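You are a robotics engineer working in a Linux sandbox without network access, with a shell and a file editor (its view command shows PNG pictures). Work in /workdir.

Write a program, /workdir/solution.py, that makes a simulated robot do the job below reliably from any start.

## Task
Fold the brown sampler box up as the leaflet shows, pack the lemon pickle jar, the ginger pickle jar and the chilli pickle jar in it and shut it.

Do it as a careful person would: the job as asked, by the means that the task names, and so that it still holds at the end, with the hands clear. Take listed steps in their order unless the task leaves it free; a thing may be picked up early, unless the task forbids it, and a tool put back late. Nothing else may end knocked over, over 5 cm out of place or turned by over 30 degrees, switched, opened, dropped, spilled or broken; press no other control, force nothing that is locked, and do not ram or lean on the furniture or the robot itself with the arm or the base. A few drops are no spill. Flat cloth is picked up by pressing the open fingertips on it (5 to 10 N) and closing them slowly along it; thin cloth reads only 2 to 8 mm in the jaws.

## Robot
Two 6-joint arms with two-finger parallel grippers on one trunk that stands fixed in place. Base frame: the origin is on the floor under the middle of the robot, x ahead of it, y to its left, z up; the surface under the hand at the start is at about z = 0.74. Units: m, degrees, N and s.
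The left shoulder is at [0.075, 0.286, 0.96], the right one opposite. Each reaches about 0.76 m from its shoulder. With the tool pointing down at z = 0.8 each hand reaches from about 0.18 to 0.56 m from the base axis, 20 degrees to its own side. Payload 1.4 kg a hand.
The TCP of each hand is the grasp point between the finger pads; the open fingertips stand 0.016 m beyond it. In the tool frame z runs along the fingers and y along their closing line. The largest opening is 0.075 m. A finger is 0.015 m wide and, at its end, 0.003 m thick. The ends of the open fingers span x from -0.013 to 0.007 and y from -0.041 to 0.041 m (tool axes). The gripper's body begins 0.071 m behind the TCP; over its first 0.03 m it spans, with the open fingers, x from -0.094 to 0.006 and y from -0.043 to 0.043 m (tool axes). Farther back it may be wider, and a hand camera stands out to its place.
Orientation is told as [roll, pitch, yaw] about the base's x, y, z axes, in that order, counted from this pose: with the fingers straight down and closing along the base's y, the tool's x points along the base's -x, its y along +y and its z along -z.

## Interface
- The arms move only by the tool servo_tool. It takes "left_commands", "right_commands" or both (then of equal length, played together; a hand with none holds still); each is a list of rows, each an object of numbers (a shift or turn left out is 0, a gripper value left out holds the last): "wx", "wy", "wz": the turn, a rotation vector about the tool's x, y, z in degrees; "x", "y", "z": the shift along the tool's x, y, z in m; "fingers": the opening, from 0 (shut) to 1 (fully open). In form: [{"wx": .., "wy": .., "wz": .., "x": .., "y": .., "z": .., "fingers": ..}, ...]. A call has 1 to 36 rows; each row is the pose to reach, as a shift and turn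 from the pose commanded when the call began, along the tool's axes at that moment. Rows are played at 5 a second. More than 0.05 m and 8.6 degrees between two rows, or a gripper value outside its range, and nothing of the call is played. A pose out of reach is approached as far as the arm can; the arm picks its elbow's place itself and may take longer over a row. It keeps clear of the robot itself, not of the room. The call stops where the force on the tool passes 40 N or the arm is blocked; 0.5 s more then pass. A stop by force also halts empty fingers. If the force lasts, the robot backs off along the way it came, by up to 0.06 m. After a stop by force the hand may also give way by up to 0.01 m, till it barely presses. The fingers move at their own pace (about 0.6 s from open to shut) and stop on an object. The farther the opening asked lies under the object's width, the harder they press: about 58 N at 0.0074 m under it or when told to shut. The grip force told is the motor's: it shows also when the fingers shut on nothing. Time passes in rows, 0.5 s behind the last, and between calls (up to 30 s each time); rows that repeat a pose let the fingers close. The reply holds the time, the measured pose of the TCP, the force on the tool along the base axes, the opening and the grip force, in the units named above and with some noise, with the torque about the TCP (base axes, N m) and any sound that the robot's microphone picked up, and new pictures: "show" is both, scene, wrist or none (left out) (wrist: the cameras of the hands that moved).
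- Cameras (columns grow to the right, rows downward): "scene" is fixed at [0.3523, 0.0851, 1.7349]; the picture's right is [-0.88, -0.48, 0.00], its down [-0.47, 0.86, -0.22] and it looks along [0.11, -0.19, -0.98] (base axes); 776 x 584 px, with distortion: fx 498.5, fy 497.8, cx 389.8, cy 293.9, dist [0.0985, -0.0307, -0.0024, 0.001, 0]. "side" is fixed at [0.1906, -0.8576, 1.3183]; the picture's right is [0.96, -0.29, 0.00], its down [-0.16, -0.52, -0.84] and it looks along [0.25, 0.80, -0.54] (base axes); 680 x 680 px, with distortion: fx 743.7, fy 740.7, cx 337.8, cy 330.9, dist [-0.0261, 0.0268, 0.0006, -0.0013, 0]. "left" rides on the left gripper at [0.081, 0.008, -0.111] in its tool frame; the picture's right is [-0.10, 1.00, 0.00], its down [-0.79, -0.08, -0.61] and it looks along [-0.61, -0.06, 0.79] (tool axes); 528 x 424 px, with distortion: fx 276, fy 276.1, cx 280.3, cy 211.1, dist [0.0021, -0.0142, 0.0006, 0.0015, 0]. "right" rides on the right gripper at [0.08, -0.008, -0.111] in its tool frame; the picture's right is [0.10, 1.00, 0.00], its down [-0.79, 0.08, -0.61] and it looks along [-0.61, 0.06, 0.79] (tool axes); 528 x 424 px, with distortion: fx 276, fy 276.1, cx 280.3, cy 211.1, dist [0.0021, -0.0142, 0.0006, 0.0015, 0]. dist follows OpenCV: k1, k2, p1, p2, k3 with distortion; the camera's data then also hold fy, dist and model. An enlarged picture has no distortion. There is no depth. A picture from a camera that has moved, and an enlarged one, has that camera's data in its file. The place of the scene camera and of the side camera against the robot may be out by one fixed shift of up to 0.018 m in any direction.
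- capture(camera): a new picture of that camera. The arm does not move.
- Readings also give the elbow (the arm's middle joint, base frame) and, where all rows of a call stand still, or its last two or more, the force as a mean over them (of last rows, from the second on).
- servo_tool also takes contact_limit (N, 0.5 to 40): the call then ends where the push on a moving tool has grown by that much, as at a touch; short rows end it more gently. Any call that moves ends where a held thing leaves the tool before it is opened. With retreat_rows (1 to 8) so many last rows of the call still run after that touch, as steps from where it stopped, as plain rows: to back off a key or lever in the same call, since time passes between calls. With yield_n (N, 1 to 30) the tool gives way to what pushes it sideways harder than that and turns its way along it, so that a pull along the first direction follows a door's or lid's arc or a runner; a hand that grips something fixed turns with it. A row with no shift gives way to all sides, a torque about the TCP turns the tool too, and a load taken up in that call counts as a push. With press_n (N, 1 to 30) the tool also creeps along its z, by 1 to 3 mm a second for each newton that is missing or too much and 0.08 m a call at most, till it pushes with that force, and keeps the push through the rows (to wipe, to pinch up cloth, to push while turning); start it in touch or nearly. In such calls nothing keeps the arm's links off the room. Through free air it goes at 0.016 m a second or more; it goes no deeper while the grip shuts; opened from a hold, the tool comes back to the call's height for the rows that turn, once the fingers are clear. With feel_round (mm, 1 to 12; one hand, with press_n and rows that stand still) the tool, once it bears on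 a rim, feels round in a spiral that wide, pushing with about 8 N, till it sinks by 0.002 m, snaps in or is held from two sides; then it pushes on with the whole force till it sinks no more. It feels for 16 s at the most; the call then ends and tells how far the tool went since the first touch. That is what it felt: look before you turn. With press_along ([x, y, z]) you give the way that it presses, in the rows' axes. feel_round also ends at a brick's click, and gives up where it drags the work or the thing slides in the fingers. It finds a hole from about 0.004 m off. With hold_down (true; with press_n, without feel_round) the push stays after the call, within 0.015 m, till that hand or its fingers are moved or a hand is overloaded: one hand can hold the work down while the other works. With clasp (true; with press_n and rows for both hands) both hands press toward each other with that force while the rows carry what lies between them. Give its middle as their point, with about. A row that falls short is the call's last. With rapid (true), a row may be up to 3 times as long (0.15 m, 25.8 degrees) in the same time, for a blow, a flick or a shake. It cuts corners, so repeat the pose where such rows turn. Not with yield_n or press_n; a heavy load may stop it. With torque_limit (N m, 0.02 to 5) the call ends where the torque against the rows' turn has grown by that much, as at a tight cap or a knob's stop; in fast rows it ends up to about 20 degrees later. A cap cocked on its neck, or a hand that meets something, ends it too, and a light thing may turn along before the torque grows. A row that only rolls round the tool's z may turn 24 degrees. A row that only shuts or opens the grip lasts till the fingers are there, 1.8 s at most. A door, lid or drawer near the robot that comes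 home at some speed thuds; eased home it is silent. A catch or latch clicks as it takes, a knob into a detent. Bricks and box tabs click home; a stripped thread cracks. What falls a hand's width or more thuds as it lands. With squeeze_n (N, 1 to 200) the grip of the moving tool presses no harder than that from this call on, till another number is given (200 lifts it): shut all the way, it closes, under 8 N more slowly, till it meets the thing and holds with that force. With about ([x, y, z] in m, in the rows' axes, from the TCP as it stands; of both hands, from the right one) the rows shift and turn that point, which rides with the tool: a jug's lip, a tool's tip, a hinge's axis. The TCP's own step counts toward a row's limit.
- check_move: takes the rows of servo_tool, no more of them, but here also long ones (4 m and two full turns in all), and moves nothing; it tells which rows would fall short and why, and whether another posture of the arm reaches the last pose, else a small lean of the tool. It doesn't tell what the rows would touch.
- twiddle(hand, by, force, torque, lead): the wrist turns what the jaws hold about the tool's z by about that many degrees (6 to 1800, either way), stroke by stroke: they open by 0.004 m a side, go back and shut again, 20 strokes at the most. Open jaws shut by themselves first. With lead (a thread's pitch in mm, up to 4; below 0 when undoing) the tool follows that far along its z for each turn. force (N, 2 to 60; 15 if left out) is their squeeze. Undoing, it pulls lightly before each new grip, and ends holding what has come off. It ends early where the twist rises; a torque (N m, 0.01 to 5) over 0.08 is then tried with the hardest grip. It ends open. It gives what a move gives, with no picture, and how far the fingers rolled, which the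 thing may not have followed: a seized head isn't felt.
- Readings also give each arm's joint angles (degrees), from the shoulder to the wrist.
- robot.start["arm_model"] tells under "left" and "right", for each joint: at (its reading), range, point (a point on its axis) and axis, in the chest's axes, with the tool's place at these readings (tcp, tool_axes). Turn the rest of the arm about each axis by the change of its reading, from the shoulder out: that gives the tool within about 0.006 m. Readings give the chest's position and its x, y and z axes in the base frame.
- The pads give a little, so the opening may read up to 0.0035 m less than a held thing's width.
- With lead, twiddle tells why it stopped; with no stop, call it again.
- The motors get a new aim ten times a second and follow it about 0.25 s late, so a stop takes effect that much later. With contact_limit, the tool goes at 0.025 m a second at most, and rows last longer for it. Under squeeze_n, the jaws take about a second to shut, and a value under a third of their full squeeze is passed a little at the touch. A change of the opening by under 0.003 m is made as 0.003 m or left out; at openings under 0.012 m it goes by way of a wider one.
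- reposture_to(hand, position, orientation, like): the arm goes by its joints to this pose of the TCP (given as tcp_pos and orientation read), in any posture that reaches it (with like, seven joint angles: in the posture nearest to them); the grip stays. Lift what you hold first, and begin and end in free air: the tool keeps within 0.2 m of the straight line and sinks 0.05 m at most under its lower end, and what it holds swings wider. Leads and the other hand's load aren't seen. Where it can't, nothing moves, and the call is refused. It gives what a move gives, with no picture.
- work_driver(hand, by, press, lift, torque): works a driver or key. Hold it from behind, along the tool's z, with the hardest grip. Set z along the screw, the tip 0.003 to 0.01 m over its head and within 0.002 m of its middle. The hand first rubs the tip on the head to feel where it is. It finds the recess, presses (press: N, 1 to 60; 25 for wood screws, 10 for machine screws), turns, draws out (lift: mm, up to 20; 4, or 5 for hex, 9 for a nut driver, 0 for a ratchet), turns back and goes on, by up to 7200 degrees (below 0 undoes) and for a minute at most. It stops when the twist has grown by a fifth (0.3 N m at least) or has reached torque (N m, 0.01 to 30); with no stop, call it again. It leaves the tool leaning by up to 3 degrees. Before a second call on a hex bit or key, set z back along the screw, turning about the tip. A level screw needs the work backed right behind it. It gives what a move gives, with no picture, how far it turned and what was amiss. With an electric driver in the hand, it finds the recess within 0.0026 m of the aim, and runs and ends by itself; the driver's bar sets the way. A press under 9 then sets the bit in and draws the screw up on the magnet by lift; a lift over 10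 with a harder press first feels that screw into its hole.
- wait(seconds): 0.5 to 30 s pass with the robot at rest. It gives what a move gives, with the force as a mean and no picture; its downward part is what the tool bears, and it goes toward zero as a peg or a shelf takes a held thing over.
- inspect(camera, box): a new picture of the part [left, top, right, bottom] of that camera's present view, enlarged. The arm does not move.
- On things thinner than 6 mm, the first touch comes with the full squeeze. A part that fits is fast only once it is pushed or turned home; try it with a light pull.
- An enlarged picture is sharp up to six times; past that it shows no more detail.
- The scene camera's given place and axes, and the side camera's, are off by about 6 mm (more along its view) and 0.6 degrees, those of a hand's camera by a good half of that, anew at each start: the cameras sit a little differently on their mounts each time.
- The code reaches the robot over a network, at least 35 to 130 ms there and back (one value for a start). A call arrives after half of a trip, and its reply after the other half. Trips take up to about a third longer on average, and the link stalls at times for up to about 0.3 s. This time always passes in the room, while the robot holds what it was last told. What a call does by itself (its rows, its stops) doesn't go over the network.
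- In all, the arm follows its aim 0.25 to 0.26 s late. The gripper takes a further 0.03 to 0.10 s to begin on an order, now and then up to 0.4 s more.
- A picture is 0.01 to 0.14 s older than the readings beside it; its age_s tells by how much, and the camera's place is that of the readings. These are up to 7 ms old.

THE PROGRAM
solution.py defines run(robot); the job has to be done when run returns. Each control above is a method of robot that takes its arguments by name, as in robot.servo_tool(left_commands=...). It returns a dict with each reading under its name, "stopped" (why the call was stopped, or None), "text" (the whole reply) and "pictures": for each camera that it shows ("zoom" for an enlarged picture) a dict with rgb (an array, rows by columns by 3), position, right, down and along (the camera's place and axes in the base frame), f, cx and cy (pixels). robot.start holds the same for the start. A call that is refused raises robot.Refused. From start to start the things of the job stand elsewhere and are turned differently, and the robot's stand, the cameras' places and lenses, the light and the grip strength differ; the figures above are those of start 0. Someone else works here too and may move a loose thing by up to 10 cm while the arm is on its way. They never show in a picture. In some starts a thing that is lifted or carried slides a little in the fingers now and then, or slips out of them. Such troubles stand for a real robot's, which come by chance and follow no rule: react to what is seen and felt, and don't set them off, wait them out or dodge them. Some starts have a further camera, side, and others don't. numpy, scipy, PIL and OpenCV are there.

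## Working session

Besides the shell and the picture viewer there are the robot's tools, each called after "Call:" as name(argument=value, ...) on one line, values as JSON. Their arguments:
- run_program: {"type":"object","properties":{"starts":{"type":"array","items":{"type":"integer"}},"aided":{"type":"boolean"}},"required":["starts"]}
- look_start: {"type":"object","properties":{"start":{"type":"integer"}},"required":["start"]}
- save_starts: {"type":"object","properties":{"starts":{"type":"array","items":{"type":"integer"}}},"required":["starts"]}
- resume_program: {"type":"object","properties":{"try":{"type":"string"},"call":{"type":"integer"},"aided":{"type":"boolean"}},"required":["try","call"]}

Start 0 reads:
time: 0.0
left_tcp_pos: [0.2641, 0.0708, 1.0032]
left_orientation: [0.1, -0.1, -0.1]
left_ft_force: [-0.5, 0.0, -0.3]
left_torque: [-0.04, -0.02, 0.0]
left_width: 0.0749
left_grip_force: 0.0
left_joint angles: [42.8, 14.7, 0.0, 82.6, 82.7, 90.2, 42.7]
left_elbow: [0.1239, 0.241, 1.2151]
right_tcp_pos: [0.3381, -0.2042, 0.9519]
right_orientation: [0.3, -0.1, 0.1]
right_ft_force: [0.0, -0.4, -0.5]
right_torque: [-0.02, 0.01, 0.02]
right_width: 0.0749
right_grip_force: 0.0
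right_joint angles: [16.5, 14.0, 0.0, 95.2, 70.6, 89.7, 16.4]
right_elbow: [0.141, -0.2759, 1.216]
chest position: [0.0003, 0.0001, 0.9601]
chest axes: [[1.0, 0.0, 0.0], [0.0, 1.0, 0.0], [0.0, 0.0, 1.0]]
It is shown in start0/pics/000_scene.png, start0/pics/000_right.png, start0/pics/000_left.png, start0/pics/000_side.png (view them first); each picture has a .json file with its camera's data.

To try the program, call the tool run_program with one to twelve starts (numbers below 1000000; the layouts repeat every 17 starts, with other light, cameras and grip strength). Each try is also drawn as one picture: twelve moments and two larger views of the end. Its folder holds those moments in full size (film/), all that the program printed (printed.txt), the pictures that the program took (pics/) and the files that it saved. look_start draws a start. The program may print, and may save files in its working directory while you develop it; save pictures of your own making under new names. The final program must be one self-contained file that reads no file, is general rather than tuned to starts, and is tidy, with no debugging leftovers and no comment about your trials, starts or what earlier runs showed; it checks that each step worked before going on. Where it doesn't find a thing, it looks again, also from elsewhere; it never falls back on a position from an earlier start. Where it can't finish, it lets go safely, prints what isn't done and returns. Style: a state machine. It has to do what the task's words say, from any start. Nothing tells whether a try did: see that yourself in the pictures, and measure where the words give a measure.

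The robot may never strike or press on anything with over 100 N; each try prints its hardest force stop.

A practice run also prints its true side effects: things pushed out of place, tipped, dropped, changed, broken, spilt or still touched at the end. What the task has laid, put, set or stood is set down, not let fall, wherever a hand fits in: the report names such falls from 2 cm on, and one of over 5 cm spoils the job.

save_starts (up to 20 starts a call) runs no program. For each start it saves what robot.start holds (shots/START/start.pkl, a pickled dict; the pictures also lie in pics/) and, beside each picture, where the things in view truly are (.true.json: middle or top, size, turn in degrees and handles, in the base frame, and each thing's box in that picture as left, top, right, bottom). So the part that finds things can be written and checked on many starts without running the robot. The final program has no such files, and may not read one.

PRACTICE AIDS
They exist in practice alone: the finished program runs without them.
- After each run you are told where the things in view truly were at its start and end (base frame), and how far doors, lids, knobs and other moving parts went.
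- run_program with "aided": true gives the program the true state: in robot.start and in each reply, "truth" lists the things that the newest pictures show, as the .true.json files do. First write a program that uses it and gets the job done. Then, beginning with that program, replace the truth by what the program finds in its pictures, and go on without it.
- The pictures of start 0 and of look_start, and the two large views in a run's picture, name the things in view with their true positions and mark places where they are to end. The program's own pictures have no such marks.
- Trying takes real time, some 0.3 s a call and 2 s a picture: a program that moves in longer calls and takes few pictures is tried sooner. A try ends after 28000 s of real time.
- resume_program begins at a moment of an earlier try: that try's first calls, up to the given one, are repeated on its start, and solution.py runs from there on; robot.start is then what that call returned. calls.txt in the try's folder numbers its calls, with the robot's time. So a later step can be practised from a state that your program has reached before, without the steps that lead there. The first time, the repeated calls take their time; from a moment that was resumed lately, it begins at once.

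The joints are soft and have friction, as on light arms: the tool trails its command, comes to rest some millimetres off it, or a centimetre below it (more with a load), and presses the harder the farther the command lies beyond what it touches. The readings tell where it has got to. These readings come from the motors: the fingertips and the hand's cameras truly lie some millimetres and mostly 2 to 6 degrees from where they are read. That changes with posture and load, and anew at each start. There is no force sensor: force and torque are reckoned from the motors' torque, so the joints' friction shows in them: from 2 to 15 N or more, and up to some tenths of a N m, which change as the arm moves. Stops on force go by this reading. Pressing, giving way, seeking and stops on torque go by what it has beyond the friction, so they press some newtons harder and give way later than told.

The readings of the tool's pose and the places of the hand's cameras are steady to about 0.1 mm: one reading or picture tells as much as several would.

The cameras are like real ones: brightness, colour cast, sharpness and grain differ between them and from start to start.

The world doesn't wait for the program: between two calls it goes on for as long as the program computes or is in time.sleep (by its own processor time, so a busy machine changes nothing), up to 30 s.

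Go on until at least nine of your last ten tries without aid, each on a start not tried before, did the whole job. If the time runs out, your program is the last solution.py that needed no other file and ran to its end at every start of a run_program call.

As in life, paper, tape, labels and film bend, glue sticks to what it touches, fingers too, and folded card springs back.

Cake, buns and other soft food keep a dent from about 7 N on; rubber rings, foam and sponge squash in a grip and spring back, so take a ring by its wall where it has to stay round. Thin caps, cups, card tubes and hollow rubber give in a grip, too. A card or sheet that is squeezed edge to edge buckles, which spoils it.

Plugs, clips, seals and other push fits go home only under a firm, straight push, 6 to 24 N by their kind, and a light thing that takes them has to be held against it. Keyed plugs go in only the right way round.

```bash
cd /workdir; ls -laR . | head -50; cat start0/pics/*.json; nproc; free -g; python3 -V
```

```text
.:
total 16
drwxr-xr-x  4 agent agent 4096 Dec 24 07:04 .
drwxr-xr-x 22 root  root  4096 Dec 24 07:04 ..
drwxr-xr-x  2 agent agent 4096 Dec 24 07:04 pics
drwxr-xr-x  3 agent agent 4096 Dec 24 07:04 start0

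./pics:
total 8
drwxr-xr-x 2 agent agent 4096 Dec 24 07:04 .
drwxr-xr-x 4 agent agent 4096 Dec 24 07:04 ..

./start0:
total 12
drwxr-xr-x 3 agent agent 4096 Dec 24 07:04 .
drwxr-xr-x 4 agent agent 4096 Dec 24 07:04 ..
drwxr-xr-x 2 agent agent 4096 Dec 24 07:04 pics

./start0/pics:
total 1828
drwxr-xr-x 2 agent agent   4096 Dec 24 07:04 .
drwxr-xr-x 3 agent agent   4096 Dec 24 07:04 ..
-rw-r--r-- 1 agent agent    277 Jan  1  1970 000_left.json
-rw-r--r-- 1 agent agent 342051 Jan  1  1970 000_left.png
-rw-r--r-- 1 agent agent    274 Jan  1  1970 000_right.json
-rw-r--r-- 1 agent agent 293360 Jan  1  1970 000_right.png
-rw-r--r-- 1 agent agent    276 Jan  1  1970 000_scene.json
-rw-r--r-- 1 agent agent 646224 Jan  1  1970 000_scene.png
-rw-r--r-- 1 agent agent    278 Jan  1  1970 000_side.json
-rw-r--r-- 1 agent agent 558452 Jan  1  1970 000_side.png
{"position": [0.1828, 0.0782, 1.1137], "right": [0.1006, 0.9949, 0.0014], "down": [0.7852, -0.0803, 0.6141], "along": [0.6111, -0.0606, -0.7892], "f": 276.0, "cx": 280.3, "cy": 211.1, "fy": 276.1, "dist": [0.0021, -0.0142, 0.0006, 0.0015, 0], "model": "radial", "age_s": 0.031}{"position": [0.2584, -0.2128, 1.0626], "right": [-0.0989, 0.9951, 0.0041], "down": [0.7854, 0.0755, 0.6143], "along": [0.6109, 0.064, -0.789], "f": 276.0, "cx": 280.3, "cy": 211.1, "fy": 276.1, "dist": [0.0021, -0.0142, 0.0006, 0.0015, 0], "model": "radial", "age_s": 0.03}{"position": [0.3523, 0.0851, 1.7349], "right": [-0.8787, -0.4773, 0.0], "down": [-0.4654, 0.8569, -0.2216], "along": [0.1058, -0.1947, -0.9751], "f": 498.5, "cx": 389.8, "cy": 293.9, "fy": 497.8, "dist": [0.0985, -0.0307, -0.0024, 0.001, 0], "model": "radial", "age_s": 0.03}{"position": [0.1906, -0.8576, 1.3183], "right": [0.9558, -0.2939, 0.0], "down": [-0.1588, -0.5165, -0.8415], "along":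 [0.2473, 0.8043, -0.5403], "f": 743.7, "cx": 337.8, "cy": 330.9, "fy": 740.7, "dist": [-0.0261, 0.0268, 0.0006, -0.0013, 0], "model": "radial", "age_s": 0.048}2
               total        used        free      shared  buff/cache   available
Mem:               3           0           3           0           0           3
Swap:              0           0           0
Python 3.13.15
```

View /workdir/start0/pics/000_scene.png

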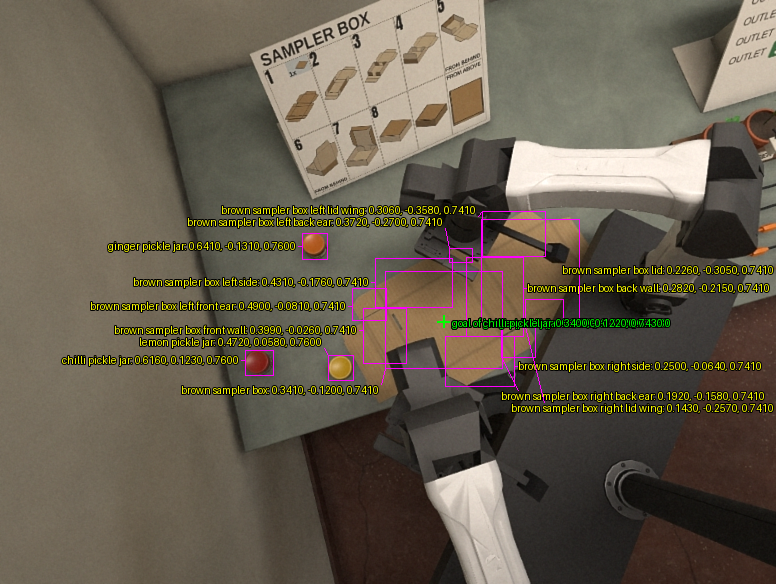

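View /workdir/start0/pics/000_side.png

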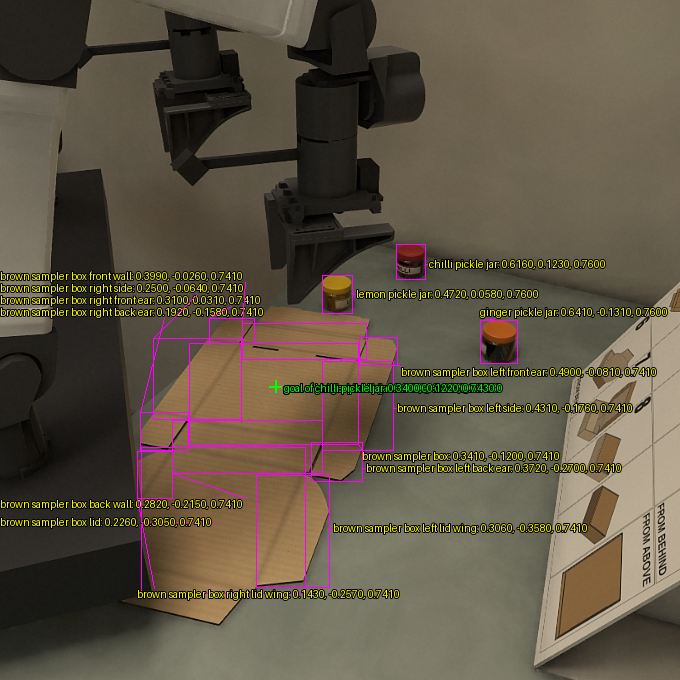

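View /workdir/start0/pics/000_left.png

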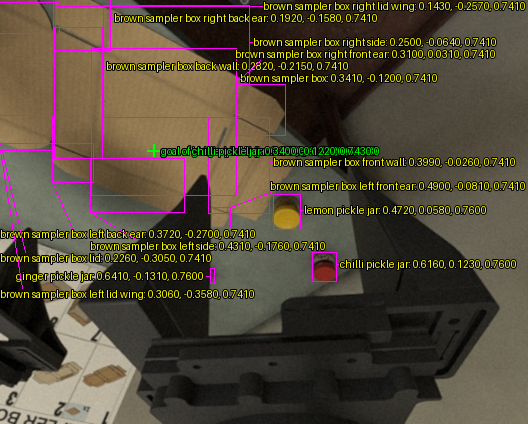

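View /workdir/start0/pics/000_right.png

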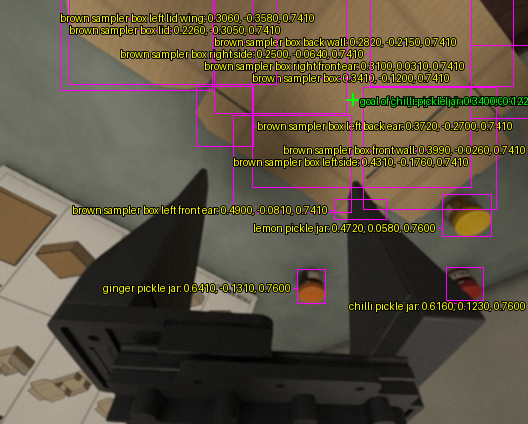

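Call:
save_starts(starts=[0,1,2,3,4,5,6,7,8,9,10,11,12,13,14,15,16])

```text
shots/0: start.pkl, pics/000_scene.true.json, pics/000_right.true.json, pics/000_left.true.json, pics/000_side.true.json
shots/1: start.pkl, pics/000_scene.true.json, pics/000_right.true.json, pics/000_left.true.json, pics/000_side.true.json
shots/2: start.pkl, pics/000_scene.true.json, pics/000_right.true.json, pics/000_left.true.json, pics/000_side.true.json
shots/3: start.pkl, pics/000_scene.true.json, pics/000_right.true.json, pics/000_left.true.json, pics/000_side.true.json
shots/4: start.pkl, pics/000_scene.true.json, pics/000_right.true.json, pics/000_left.true.json, pics/000_side.true.json
shots/5: start.pkl, pics/000_scene.true.json, pics/000_right.true.json, pics/000_left.true.json, pics/000_side.true.json
shots/6: start.pkl, pics/000_scene.true.json, pics/000_right.true.json, pics/000_left.true.json, pics/000_side.true.json
shots/7: start.pkl, pics/000_scene.true.json, pics/000_right.true.json, pics/000_left.true.json, pics/000_side.true.json
shots/8: start.pkl, pics/000_scene.true.json, pics/000_right.true.json, pics/000_left.true.json, pics/000_side.true.json
shots/9: start.pkl, pics/000_scene.true.json, pics/000_right.true.json, pics/000_left.true.json, pics/000_side.true.json
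shots/10: start.pkl, pics/000_scene.true.json, pics/000_right.true.json, pics/000_left.true.json, pics/000_side.true.json
shots/11: start.pkl, pics/000_scene.true.json, pics/000_right.true.json, pics/000_left.true.json, pics/000_side.true.json
shots/12: start.pkl, pics/000_scene.true.json, pics/000_right.true.json, pics/000_left.true.json, pics/000_side.true.json
shots/13: start.pkl, pics/000_scene.true.json, pics/000_right.true.json, pics/000_left.true.json, pics/000_side.true.json
shots/14: start.pkl, pics/000_scene.true.json, pics/000_right.true.json, pics/000_left.true.json, pics/000_side.true.json
shots/15: start.pkl, pics/000_scene.true.json, pics/000_right.true.json, pics/000_left.true.json, pics/000_side.true.json
shots/16: start.pkl, pics/000_scene.true.json, pics/000_right.true.json, pics/000_left.true.json, pics/000_side.true.json
```

```bash
cd /workdir; ls shots/0 shots/0/pics; cat shots/0/pics/000_scene.true.json; python3 -c "
import pickle
s=pickle.load(open('shots/0/start.pkl','rb'))
for k,v in s.items():
    if k=='pictures':
        for c,p in v.items(): print(c,{a:(b.shape if a=='rgb' else b) for a,b in p.items()})
    else: print(k,':',v)
"
```

```text
shots/0:
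pics
start.pkl

shots/0/pics:
000_left.json
000_left.png
000_left.true.json
000_right.json
000_right.png
000_right.true.json
000_scene.json
000_scene.png
000_scene.true.json
000_side.json
000_side.png
000_side.true.json
{"time_s": 0.0, "things": [{"name": "brown sampler box", "centre": [0.341, -0.12, 0.741], "size": [0.163, 0.173, 0.003], "yaw": 148.0, "tilt": 0, "foot_top_z": [0.74, 0.743], "box": [385, 271, 502, 368]}, {"name": "lemon pickle jar", "centre": [0.472, 0.058, 0.76], "size": [0.044, 0.044, 0.04], "yaw": 74.0, "tilt": 0, "foot_top_z": [0.74, 0.78], "box": [328, 355, 353, 380]}, {"name": "brown sampler box inside", "top": [0.34, -0.122, 0.743], "size": [0.136, 0.136], "yaw": 148.0}, {"name": "ginger pickle jar", "centre": [0.641, -0.131, 0.76], "size": [0.044, 0.044, 0.04], "yaw": -167.0, "tilt": 0, "foot_top_z": [0.74, 0.78], "box": [302, 233, 327, 259]}, {"name": "chilli pickle jar", "centre": [0.616, 0.123, 0.76], "size": [0.044, 0.044, 0.04], "yaw": -70.0, "tilt": 0, "foot_top_z": [0.74, 0.78], "box": [245, 350, 273, 375]}, {"name": "brown sampler box back wall", "centre": [0.282, -0.215, 0.741], "moves": "turns", "axis": [-0.85, 0.53, 0.0], "pivot": [0.295, -0.194, 0.741], "now": -0.0, "shut_open": [90.0, 0.0], "box": [466, 257, 523, 336]}, {"name": "brown sampler box left back ear", "centre": [0.372, -0.27, 0.741], "handles": [[0.353, -0.283, 0.741]], "moves": "turns", "axis": [-0.85, 0.53, 0.0], "pivot": [0.387, -0.247, 0.741], "now": 0.0, "shut_open": [90.0, 0.0], "box": [449, 248, 472, 262]}, {"name": "brown sampler box left side", "centre": [0.431, -0.176, 0.741], "moves": "turns", "axis": [-0.53, -0.85, 0.0], "pivot": [0.41, -0.163, 0.741], "now": 0.0, "shut_open": [90.0, 0.0], "box": [375, 258, 452, 307]}, {"name": "brown sampler box lid", "centre":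 [0.226, -0.305, 0.741], "moves": "turns", "axis": [-0.85, 0.53, 0.0], "pivot": [0.269, -0.235, 0.741], "now": 0.0, "shut_open": [90.0, 0.0], "box": [481, 219, 579, 322]}, {"name": "brown sampler box right back ear", "centre": [0.192, -0.158, 0.741], "handles": [[0.185, -0.178, 0.741]], "moves": "turns", "axis": [-0.85, 0.53, 0.0], "pivot": [0.206, -0.135, 0.741], "now": 0.0, "shut_open": [90.0, 0.0], "box": [501, 325, 535, 357]}, {"name": "brown sampler box left lid wing", "centre": [0.306, -0.358, 0.741], "handles": [[0.312, -0.375, 0.741]], "moves": "turns", "axis": [-0.53, -0.85, 0.0], "pivot": [0.291, -0.346, 0.741], "now": 0.0, "shut_open": [90.0, 0.0], "box": [482, 211, 545, 256]}, {"name": "brown sampler box right front ear", "centre": [0.31, 0.031, 0.741], "handles": [[0.326, 0.048, 0.741]], "moves": "turns", "axis": [0.85, -0.53, 0.0], "pivot": [0.294, 0.007, 0.741], "now": -0.0, "shut_open": [90.0, 0.0]}, {"name": "brown sampler box right side", "centre": [0.25, -0.064, 0.741], "moves": "turns", "axis": [0.53, 0.85, 0.0], "pivot": [0.271, -0.077, 0.741], "now": 0.0, "shut_open": [90.0, 0.0], "box": [445, 336, 514, 386]}, {"name": "brown sampler box front wall", "centre": [0.399, -0.026, 0.741], "moves": "turns", "axis": [0.85, -0.53, 0.0], "pivot": [0.386, -0.047, 0.741], "now": -0.0, "shut_open": [90.0, 0.0], "box": [363, 308, 406, 363]}, {"name": "brown sampler box left front ear", "centre": [0.49, -0.081, 0.741], "handles": [[0.494, -0.056, 0.741]], "moves": "turns", "axis": [0.85, -0.53, 0.0], "pivot": [0.475, -0.106, 0.741], "now": -0.0, "shut_open": [90.0, 0.0], "box": [352, 288, 386, 320]}, {"name": "brown sampler box right lid wing", "centre": [0.143, -0.257, 0.741], "handles": [[0.125, -0.259, 0.741]], "moves": "turns", "axis": [0.53, 0.85, 0.0], "pivot":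 [0.16, -0.264, 0.741], "now": 0.0, "shut_open": [90.0, 0.0], "box": [525, 299, 563, 327]}]}stopped : None
text : time: 0.0
left_tcp_pos: [0.2641, 0.0708, 1.0032]
left_orientation: [0.1, -0.1, -0.1]
left_ft_force: [-0.5, 0.0, -0.3]
left_torque: [-0.04, -0.02, 0.0]
left_width: 0.0749
left_grip_force: 0.0
left_joint angles: [42.8, 14.7, 0.0, 82.6, 82.7, 90.2, 42.7]
left_elbow: [0.1239, 0.241, 1.2151]
right_tcp_pos: [0.3381, -0.2042, 0.9519]
right_orientation: [0.3, -0.1, 0.1]
right_ft_force: [0.0, -0.4, -0.5]
right_torque: [-0.02, 0.01, 0.02]
right_width: 0.0749
right_grip_force: 0.0
right_joint angles: [16.5, 14.0, 0.0, 95.2, 70.6, 89.7, 16.4]
right_elbow: [0.141, -0.2759, 1.216]
chest position: [0.0003, 0.0001, 0.9601]
chest axes: [[1.0, 0.0, 0.0], [0.0, 1.0, 0.0], [0.0, 0.0, 1.0]]
time : 0.0
left_tcp_pos : [0.2641, 0.0708, 1.0032]
left_orientation : [0.1, -0.1, -0.1]
left_ft_force : [-0.5, 0.0, -0.3]
left_torque : [-0.04, -0.02, 0.0]
left_width : 0.0749
left_grip_force : 0.0
left_joint angles : [42.8, 14.7, 0.0, 82.6, 82.7, 90.2, 42.7]
left_elbow : [0.1239, 0.241, 1.2151]
right_tcp_pos : [0.3381, -0.2042, 0.9519]
right_orientation : [0.3, -0.1, 0.1]
right_ft_force : [0.0, -0.4, -0.5]
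right_torque : [-0.02, 0.01, 0.02]
right_width : 0.0749
right_grip_force : 0.0
right_joint angles : [16.5, 14.0, 0.0, 95.2, 70.6, 89.7, 16.4]
right_elbow : [0.141, -0.2759, 1.216]
chest position : [0.0003, 0.0001, 0.9601]
chest axes : [[1.0, 0.0, 0.0], [0.0, 1.0, 0.0], [0.0, 0.0, 1.0]]
scene {'position': array([0.3523, 0.0851, 1.7349]), 'right': array([-0.8787, -0.4773,  0.    ]), 'down': array([-0.4654,  0.8569, -0.2216]), 'along': array([ 0.1058, -0.1947, -0.9751]), 'f': 498.5, 'cx': 389.8, 'cy': 293.9, 'fy': 497.8, 'dist': array([ 0.0985, -0.0307, -0.0024,  0.001 ,  0.    ]), 'model': 'radial', 'age_s': 0.03, 'rgb': (584, 776, 3)}
right {'position': array([ 0.2584, -0.2128,  1.0626]), 'right': array([-0.0989,  0.9951,  0.0041]), 'down': array([0.7854, 0.0755, 0.6143]), 'along': array([ 0.6109,  0.064 , -0.789 ]), 'f': 276.0, 'cx': 280.3, 'cy': 211.1, 'fy': 276.1, 'dist': array([ 0.0021, -0.0142,  0.0006,  0.0015,  0.    ]), 'model': 'radial', 'age_s': 0.03, 'rgb': (424, 528, 3)}
left {'position': array([0.1828, 0.0782, 1.1137]), 'right': array([0.1006, 0.9949, 0.0014]), 'down': array([ 0.7852, -0.0803,  0.6141]), 'along': array([ 0.6111, -0.0606, -0.7892]), 'f': 276.0, 'cx': 280.3, 'cy': 211.1, 'fy': 276.1, 'dist': array([ 0.0021, -0.0142,  0.0006,  0.0015,  0.    ]), 'model': 'radial', 'age_s': 0.031, 'rgb': (424, 528, 3)}
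side {'position': array([ 0.1906, -0.8576,  1.3183]), 'right': array([ 0.9558, -0.2939,  0.    ]), 'down': array([-0.1588, -0.5165, -0.8415]), 'along': array([ 0.2473,  0.8043, -0.5403]), 'f': 743.7, 'cx': 337.8, 'cy': 330.9, 'fy': 740.7, 'dist': array([-0.0261,  0.0268,  0.0006, -0.0013,  0.    ]), 'model': 'radial', 'age_s': 0.048, 'rgb': (680, 680, 3)}
arm_model : {'left': {'at': [42.82, 14.72, 0.0, 82.61, 82.66, 90.18, 42.67], 'range': [[-148.0, 173.0], [-88.0, 118.0], [0.0, 0.0], [2.0, 175.0], [-88.0, 88.0], [2.0, 178.0], [-118.0, 118.0]], 'point': [[0.06, 0.3, -0.0409], [0.0747, 0.2864, 0.0], [0.0747, 0.2864, 0.0], [0.1238, 0.2408, 0.2553], [0.3077, 0.0704, 0.2836], [0.3367, 0.0436, 0.2096], [0.3078, 0.0705, 0.1743]], 'axis': [[0.0, 0.0, -1.0], [0.6797, 0.7335, 0.0], [0.0, 0.0, 0.0], [0.6797, 0.7335, 0.0], [0.6797, 0.7335, 0.0], [0.7335, -0.6797, 0.0002], [-0.0023, -0.0022, 1.0]], 'slides': [False, False, False, False, False, False, False], 'tcp': [0.2641, 0.0709, 0.0432], 'tool_axes': [[-1.0, 0.0026, -0.0023], [0.0026, 1.0, 0.0022], [0.0023, 0.0022, -1.0]]}, 'right': {'at': [16.48, 14.05, 0.0, 95.15, 70.6, 89.75, 16.35], 'range': [[-148.0, 173.0], [-88.0, 118.0], [0.0, 0.0], [2.0, 175.0], [-88.0, 88.0], [2.0, 178.0], [-118.0, 118.0]], 'point': [[0.06, -0.3, -0.0409], [0.0792, -0.2943, 0.0], [0.0792, -0.2943, 0.0], [0.1406, -0.2761, 0.2561], [0.3814, -0.2049, 0.2322], [0.4195, -0.1936, 0.1583], [0.3817, -0.2046, 0.1229]], 'axis': [[0.0, 0.0, 1.0], [-0.2837, 0.9589, 0.0], [0.0, 0.0, 0.0], [-0.2837, 0.9589, 0.0], [-0.2837, 0.9589, 0.0], [-0.9589, -0.2837, -0.0035], [0.0021, 0.0052, -1.0]], 'slides': [False, False, False, False, False, False, False], 'tcp': [0.338, -0.2041, -0.0082], 'tool_axes': [[-1.0, -0.0022, -0.0021], [-0.0022, 1.0, 0.0052], [0.0021, 0.0052, -1.0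]]}}
```

View /workdir/shots/0/pics/000_scene.png

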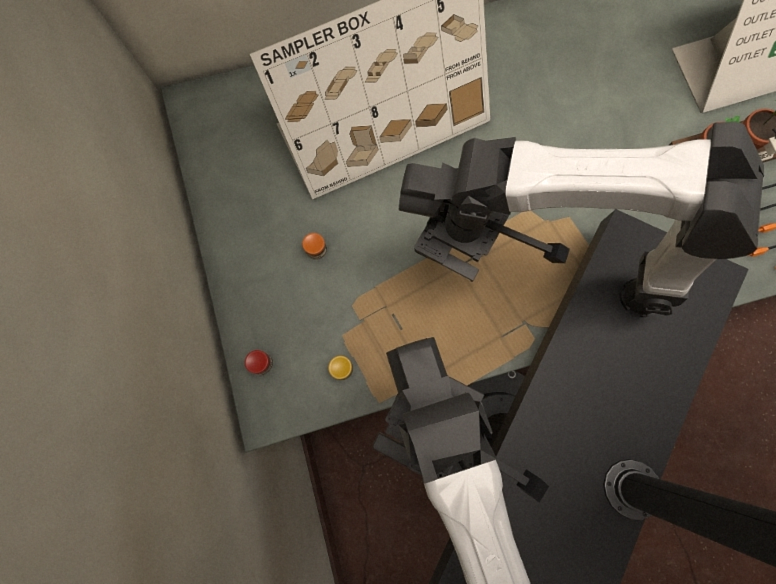

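```bash
cd /workdir; cat > sheet.py <<'E'
import sys, cv2, numpy as np
def sheet(files, out, cols=3, w=None):
    ims=[cv2.imread(f) for f in files]
    if w: ims=[cv2.resize(i,(w,int(i.shape[0]*w/i.shape[1])),interpolation=cv2.INTER_AREA) for i in ims]
    H=max(i.shape[0] for i in ims); W=max(i.shape[1] for i in ims)
    rows=(len(ims)+cols-1)//cols
    S=np.zeros((rows*H,cols*W,3),np.uint8)
    for k,(i,f) in enumerate(zip(ims,files)):
        r,c=divmod(k,cols); S[r*H:r*H+i.shape[0],c*W:c*W+i.shape[1]]=i
        cv2.putText(S,f[-28:],(c*W+3,r*H+14),0,0.45,(0,255,255),1)
    cv2.imwrite(out,S)
if __name__=='__main__':
    sheet(sys.argv[4:],sys.argv[1],int(sys.argv[2]),int(sys.argv[3]) or None)
E
mkdir -p v; python3 sheet.py v/a.png 3 620 shots/{1,2,3,4,5,6,7,8,9}/pics/000_scene.png;  python3 sheet.py v/b.png 3 620 shots/{10,11,12,13,14,15,16}/pics/000_scene.png
python3 -c "
import json,pickle,numpy as np
for i in range(17):
    T={}
    for c in ['scene','side','left','right']:
        try:
            for t in json.load(open(f'shots/{i}/pics/000_{c}.true.json'))['things']: T[t['name']]=t
        except Exception as e: print(i,c,'none')
    s=pickle.load(open(f'shots/{i}/start.pkl','rb'))
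    b=[t for n,t in T.items() if n.endswith('box')][0]
    ins=[t for n,t in T.items() if n.endswith('inside')][0]
    print(i,b['name'],b['centre'],b['size'],b['yaw'],ins['size'],[(n.split()[0],t['centre'],t['size'][0],t['size'][2]) for n,t in T.items() if 'box' not in n], s['pictures']['scene']['position'],s['pictures']['scene']['f'], s['chest position'])
"
```

```text
0 brown sampler box [0.341, -0.12, 0.741] [0.163, 0.173, 0.003] 148.0 [0.136, 0.136] [('lemon', [0.472, 0.058, 0.76], 0.044, 0.04), ('ginger', [0.641, -0.131, 0.76], 0.044, 0.04), ('chilli', [0.616, 0.123, 0.76], 0.044, 0.04)] [0.3523 0.0851 1.7349] 498.5 [0.0003, 0.0001, 0.9601]
1 brown sampler box [0.375, -0.111, 0.741] [0.163, 0.173, 0.003] 131.0 [0.136, 0.136] [('lemon', [0.384, 0.126, 0.76], 0.044, 0.04), ('ginger', [0.573, 0.031, 0.76], 0.044, 0.04), ('chilli', [0.47, 0.093, 0.76], 0.044, 0.04)] [0.4023 0.2358 2.098 ] 698.4 [0.0001, 0.0002, 0.9599]
2 brown sampler box [0.342, -0.08, 0.741] [0.163, 0.173, 0.003] 158.0 [0.136, 0.136] [('lemon', [0.546, 0.018, 0.76], 0.044, 0.04), ('ginger', [0.542, 0.15, 0.76], 0.044, 0.04), ('chilli', [0.601, -0.056, 0.76], 0.044, 0.04)] [ 0.6763 -0.1453  1.7148] 617.4 [0.0001, 0.0, 0.9599]
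3 brown sampler box [0.433, -0.123, 0.741] [0.163, 0.173, 0.003] 160.0 [0.136, 0.136] [('lemon', [0.723, 0.001, 0.76], 0.044, 0.04), ('ginger', [0.615, 0.078, 0.76], 0.044, 0.04), ('chilli', [0.593, 0.179, 0.76], 0.044, 0.04)] [0.5023 0.2648 1.7397] 464.2 [-0.0, 0.0003, 0.96]
4 brown sampler box [0.335, -0.209, 0.741] [0.163, 0.173, 0.003] 145.0 [0.136, 0.136] [('lemon', [0.623, 0.102, 0.76], 0.044, 0.04), ('ginger', [0.464, 0.045, 0.76], 0.044, 0.04), ('chilli', [0.549, -0.012, 0.76], 0.044, 0.04)] [ 0.6698 -0.2158  1.728 ] 608.0 [-0.0001, 0.0, 0.96]
5 brown sampler box [0.308, -0.092, 0.741] [0.163, 0.173, 0.003] 136.0 [0.136, 0.136] [('lemon', [0.474, 0.193, 0.76], 0.044, 0.04), ('ginger', [0.609, 0.067, 0.76], 0.044, 0.04), ('chilli', [0.706, 0.008, 0.76], 0.044, 0.04)] [ 0.4461 -0.1166  1.7892] 613.7 [0.0001, -0.0001, 0.9599]
6 brown sampler box [0.31, -0.193, 0.741] [0.163, 0.173, 0.003] 141.0 [0.136, 0.136] [('lemon', [0.668, -0.008, 0.76], 0.044, 0.04), ('ginger', [0.493, 0.093, 0.76], 0.044, 0.04), ('chilli', [0.538, -0.091, 0.76], 0.044, 0.04)] [ 0.4675 -0.2348  2.129 ] 764.4 [0.0001, -0.0, 0.9598]
7 brown sampler box [0.395, -0.064, 0.741] [0.163, 0.173, 0.003] 106.0 [0.136, 0.136] [('lemon', [0.618, -0.006, 0.76], 0.044, 0.04), ('ginger', [0.465, 0.159, 0.76], 0.044, 0.04), ('chilli', [0.559, 0.112, 0.76], 0.044, 0.04)] [0.3296 0.2565 2.0735] 717.9 [0.0, -0.0001, 0.9602]
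8 brown sampler box [0.323, -0.123, 0.741] [0.163, 0.173, 0.003] 142.0 [0.136, 0.136] [('lemon', [0.524, 0.084, 0.76], 0.044, 0.04), ('ginger', [0.63, 0.023, 0.76], 0.044, 0.04), ('chilli', [0.655, -0.084, 0.76], 0.044, 0.04)] [0.3852 0.2422 2.0791] 764.4 [-0.0002, -0.0001, 0.9602]
9 brown sampler box [0.344, -0.137, 0.741] [0.163, 0.173, 0.003] 161.0 [0.136, 0.136] [('lemon', [0.504, 0.153, 0.76], 0.044, 0.04), ('ginger', [0.608, -0.008, 0.76], 0.044, 0.04), ('chilli', [0.573, 0.207, 0.76], 0.044, 0.04)] [0.1544 0.1283 1.7999] 647.7 [-0.0001, -0.0001, 0.9602]
10 brown sampler box [0.443, 0.019, 0.741] [0.163, 0.173, 0.003] 140.0 [0.136, 0.136] [('lemon', [0.639, 0.212, 0.76], 0.044, 0.04), ('ginger', [0.679, 0.127, 0.76], 0.044, 0.04), ('chilli', [0.747, -0.003, 0.76], 0.044, 0.04)] [0.4339 0.2035 1.7672] 573.1 [0.0001, -0.0002, 0.9601]
11 brown sampler box [0.409, -0.085, 0.741] [0.163, 0.173, 0.003] 140.0 [0.136, 0.136] [('lemon', [0.552, 0.082, 0.76], 0.044, 0.04), ('ginger', [0.499, 0.156, 0.76], 0.044, 0.04), ('chilli', [0.634, 0.183, 0.76], 0.044, 0.04)] [0.4    0.3323 1.7293] 560.2 [0.0001, -0.0, 0.9599]
12 brown sampler box [0.327, -0.128, 0.741] [0.163, 0.173, 0.003] 125.0 [0.136, 0.136] [('lemon', [0.685, 0.043, 0.76], 0.044, 0.04), ('ginger', [0.528, 0.029, 0.76], 0.044, 0.04), ('chilli', [0.493, 0.122, 0.76], 0.044, 0.04)] [ 0.0277 -0.0197  1.4669] 348.7 [0.0001, -0.0001, 0.96]
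13 brown sampler box [0.503, -0.16, 0.741] [0.163, 0.173, 0.003] 155.0 [0.136, 0.136] [('lemon', [0.582, 0.055, 0.76], 0.044, 0.04), ('ginger', [0.44, 0.176, 0.76], 0.044, 0.04), ('chilli', [0.687, -0.004, 0.76], 0.044, 0.04)] [0.3134 0.2191 2.0034] 764.4 [-0.0001, 0.0, 0.96]
14 brown sampler box [0.38, -0.14, 0.741] [0.163, 0.173, 0.003] 120.0 [0.136, 0.136] [('lemon', [0.677, 0.054, 0.76], 0.044, 0.04), ('ginger', [0.641, -0.028, 0.76], 0.044, 0.04), ('chilli', [0.518, 0.064, 0.76], 0.044, 0.04)] [0.2152 0.1023 1.7209] 738.0 [0.0, 0.0001, 0.9602]
15 brown sampler box [0.335, -0.186, 0.741] [0.163, 0.173, 0.003] 141.0 [0.136, 0.136] [('lemon', [0.423, 0.05, 0.76], 0.044, 0.04), ('ginger', [0.6, -0.047, 0.76], 0.044, 0.04), ('chilli', [0.476, 0.117, 0.76], 0.044, 0.04)] [ 0.4864 -0.3233  2.0877] 764.4 [-0.0001, 0.0, 0.9599]
16 brown sampler box [0.338, -0.038, 0.741] [0.163, 0.173, 0.003] 142.0 [0.136, 0.136] [('lemon', [0.453, 0.157, 0.76], 0.044, 0.04), ('ginger', [0.55, 0.144, 0.76], 0.044, 0.04), ('chilli', [0.661, 0.144, 0.76], 0.044, 0.04)] [0.2554 0.2822 2.0641] 764.4 [0.0, -0.0001, 0.9601]
```

View /workdir/v/a.png

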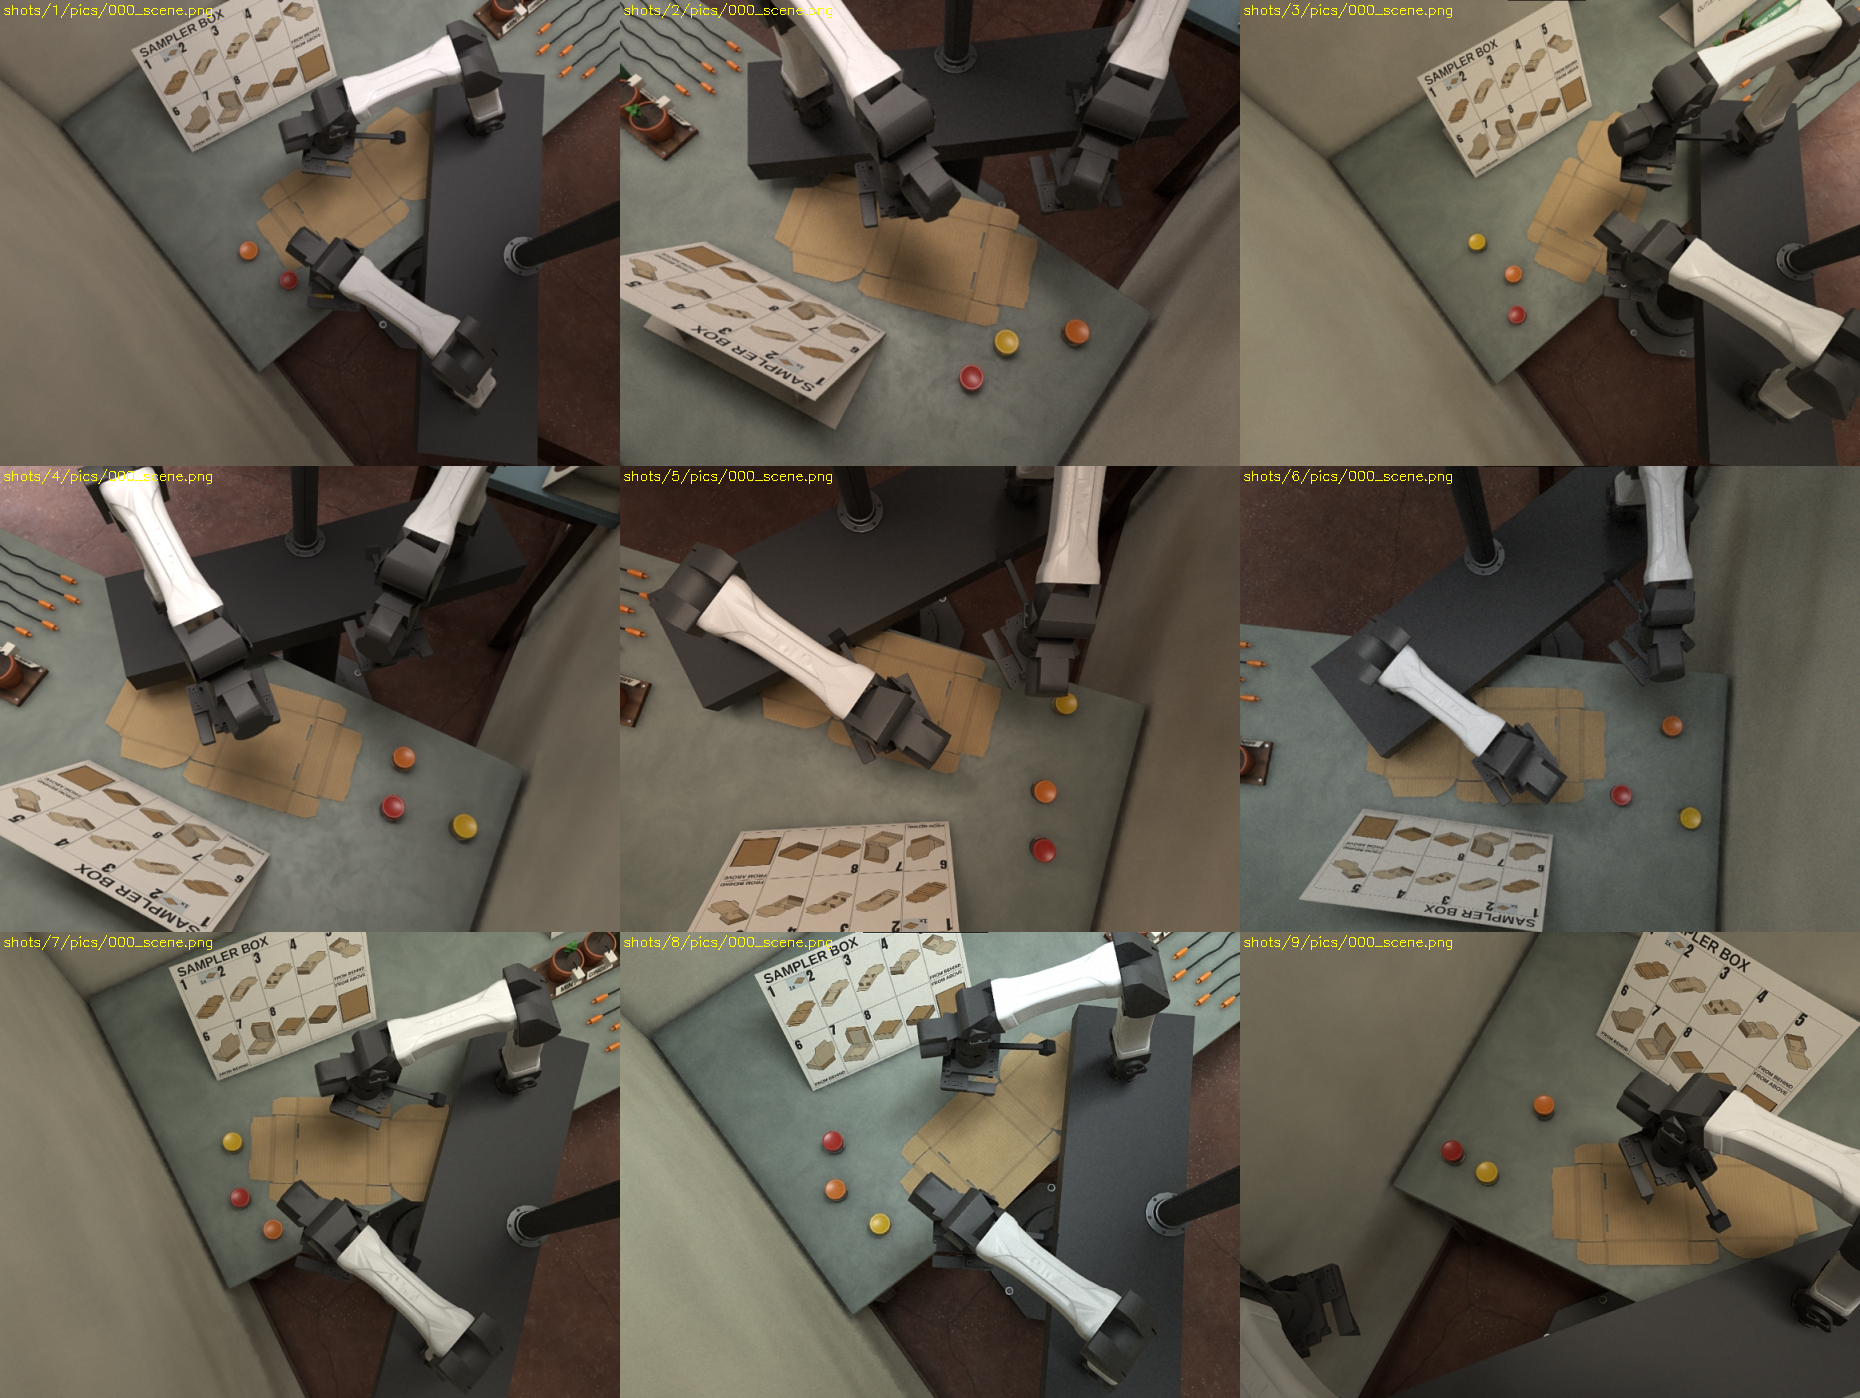

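View /workdir/v/b.png

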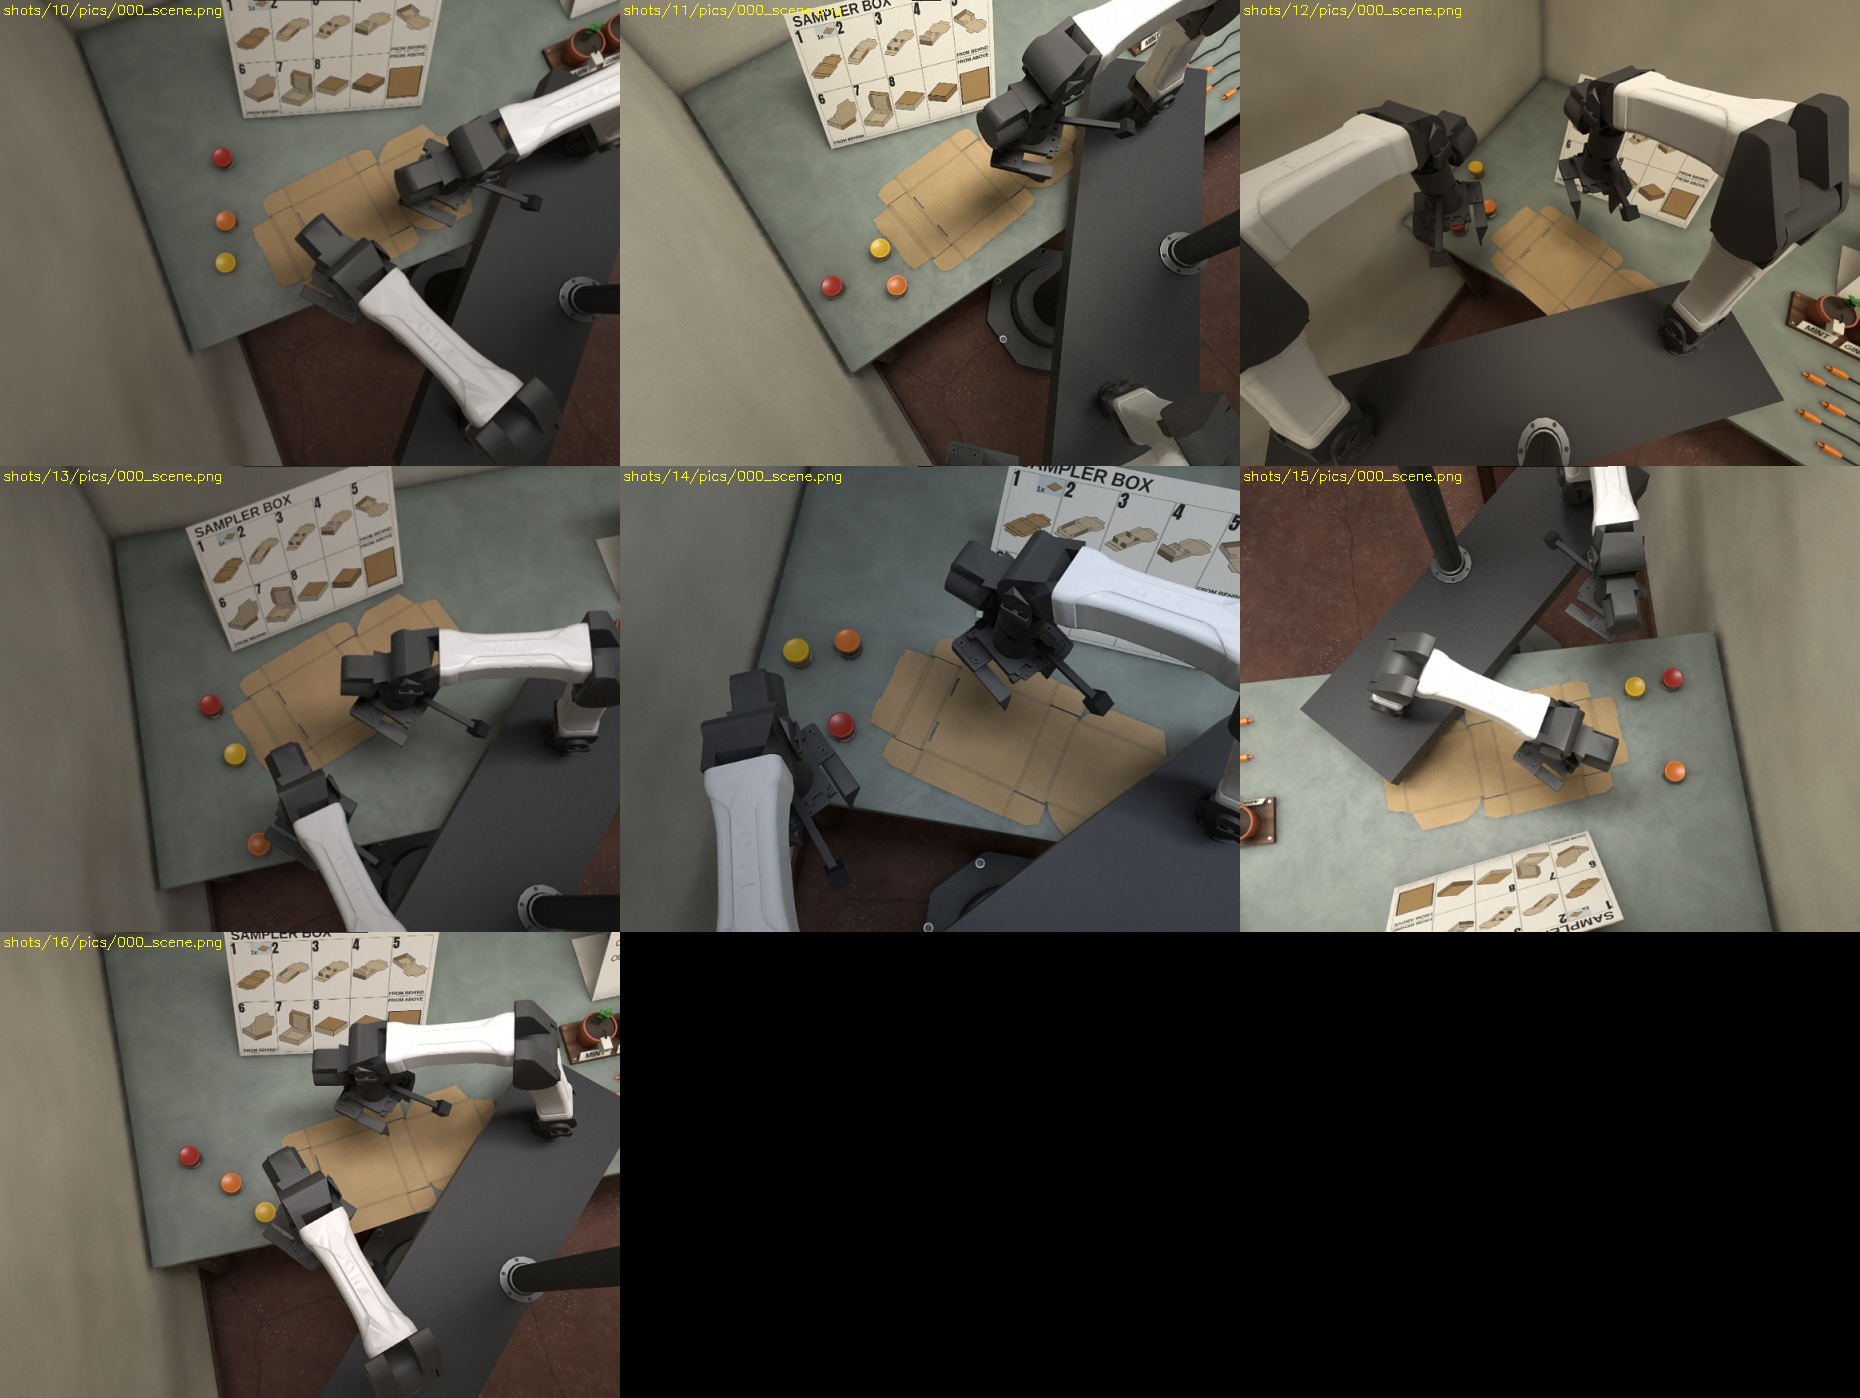

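```bash
cd /workdir; cat > solution.py <<'E'
import numpy as np, cv2, pickle
def run(robot):
    print(robot.start.keys())
    import json
    for t in robot.start.get('truth',[]): print(t)
    def z(cam, box, name):
        r=robot.inspect(camera=cam, box=box)
        p=r['pictures']['zoom']
        print(name,{k:(v.shape if k=='rgb' else v) for k,v in p.items()}, r['time'])
        cv2.imwrite(name+'.png', p['rgb'][:,:,::-1])
    z('scene',[270,0,560,160],'z0')
    for i,(x,y) in enumerate([(285,0),(375,0),(460,0),(290,70),(375,70),(460,60)]):
        z('scene',[x,y,x+110,y+85],'z%d'%(i+1))
    r=robot.servo_tool(right_commands=[{'z':-0.01*i,'y':-0.02*i} for i in range(1,11)],left_commands=[{'z':-0.01*i,'y':0.01*i,'x':0.005*i} for i in range(1,11)],show='both')
    print(r['text'])
    z('scene',[290,130,620,380],'z7')
    z('scene',[300,180,460,380],'z8')
    z('scene',[420,130,620,330],'z9')
E
```

```text
(no output)
```

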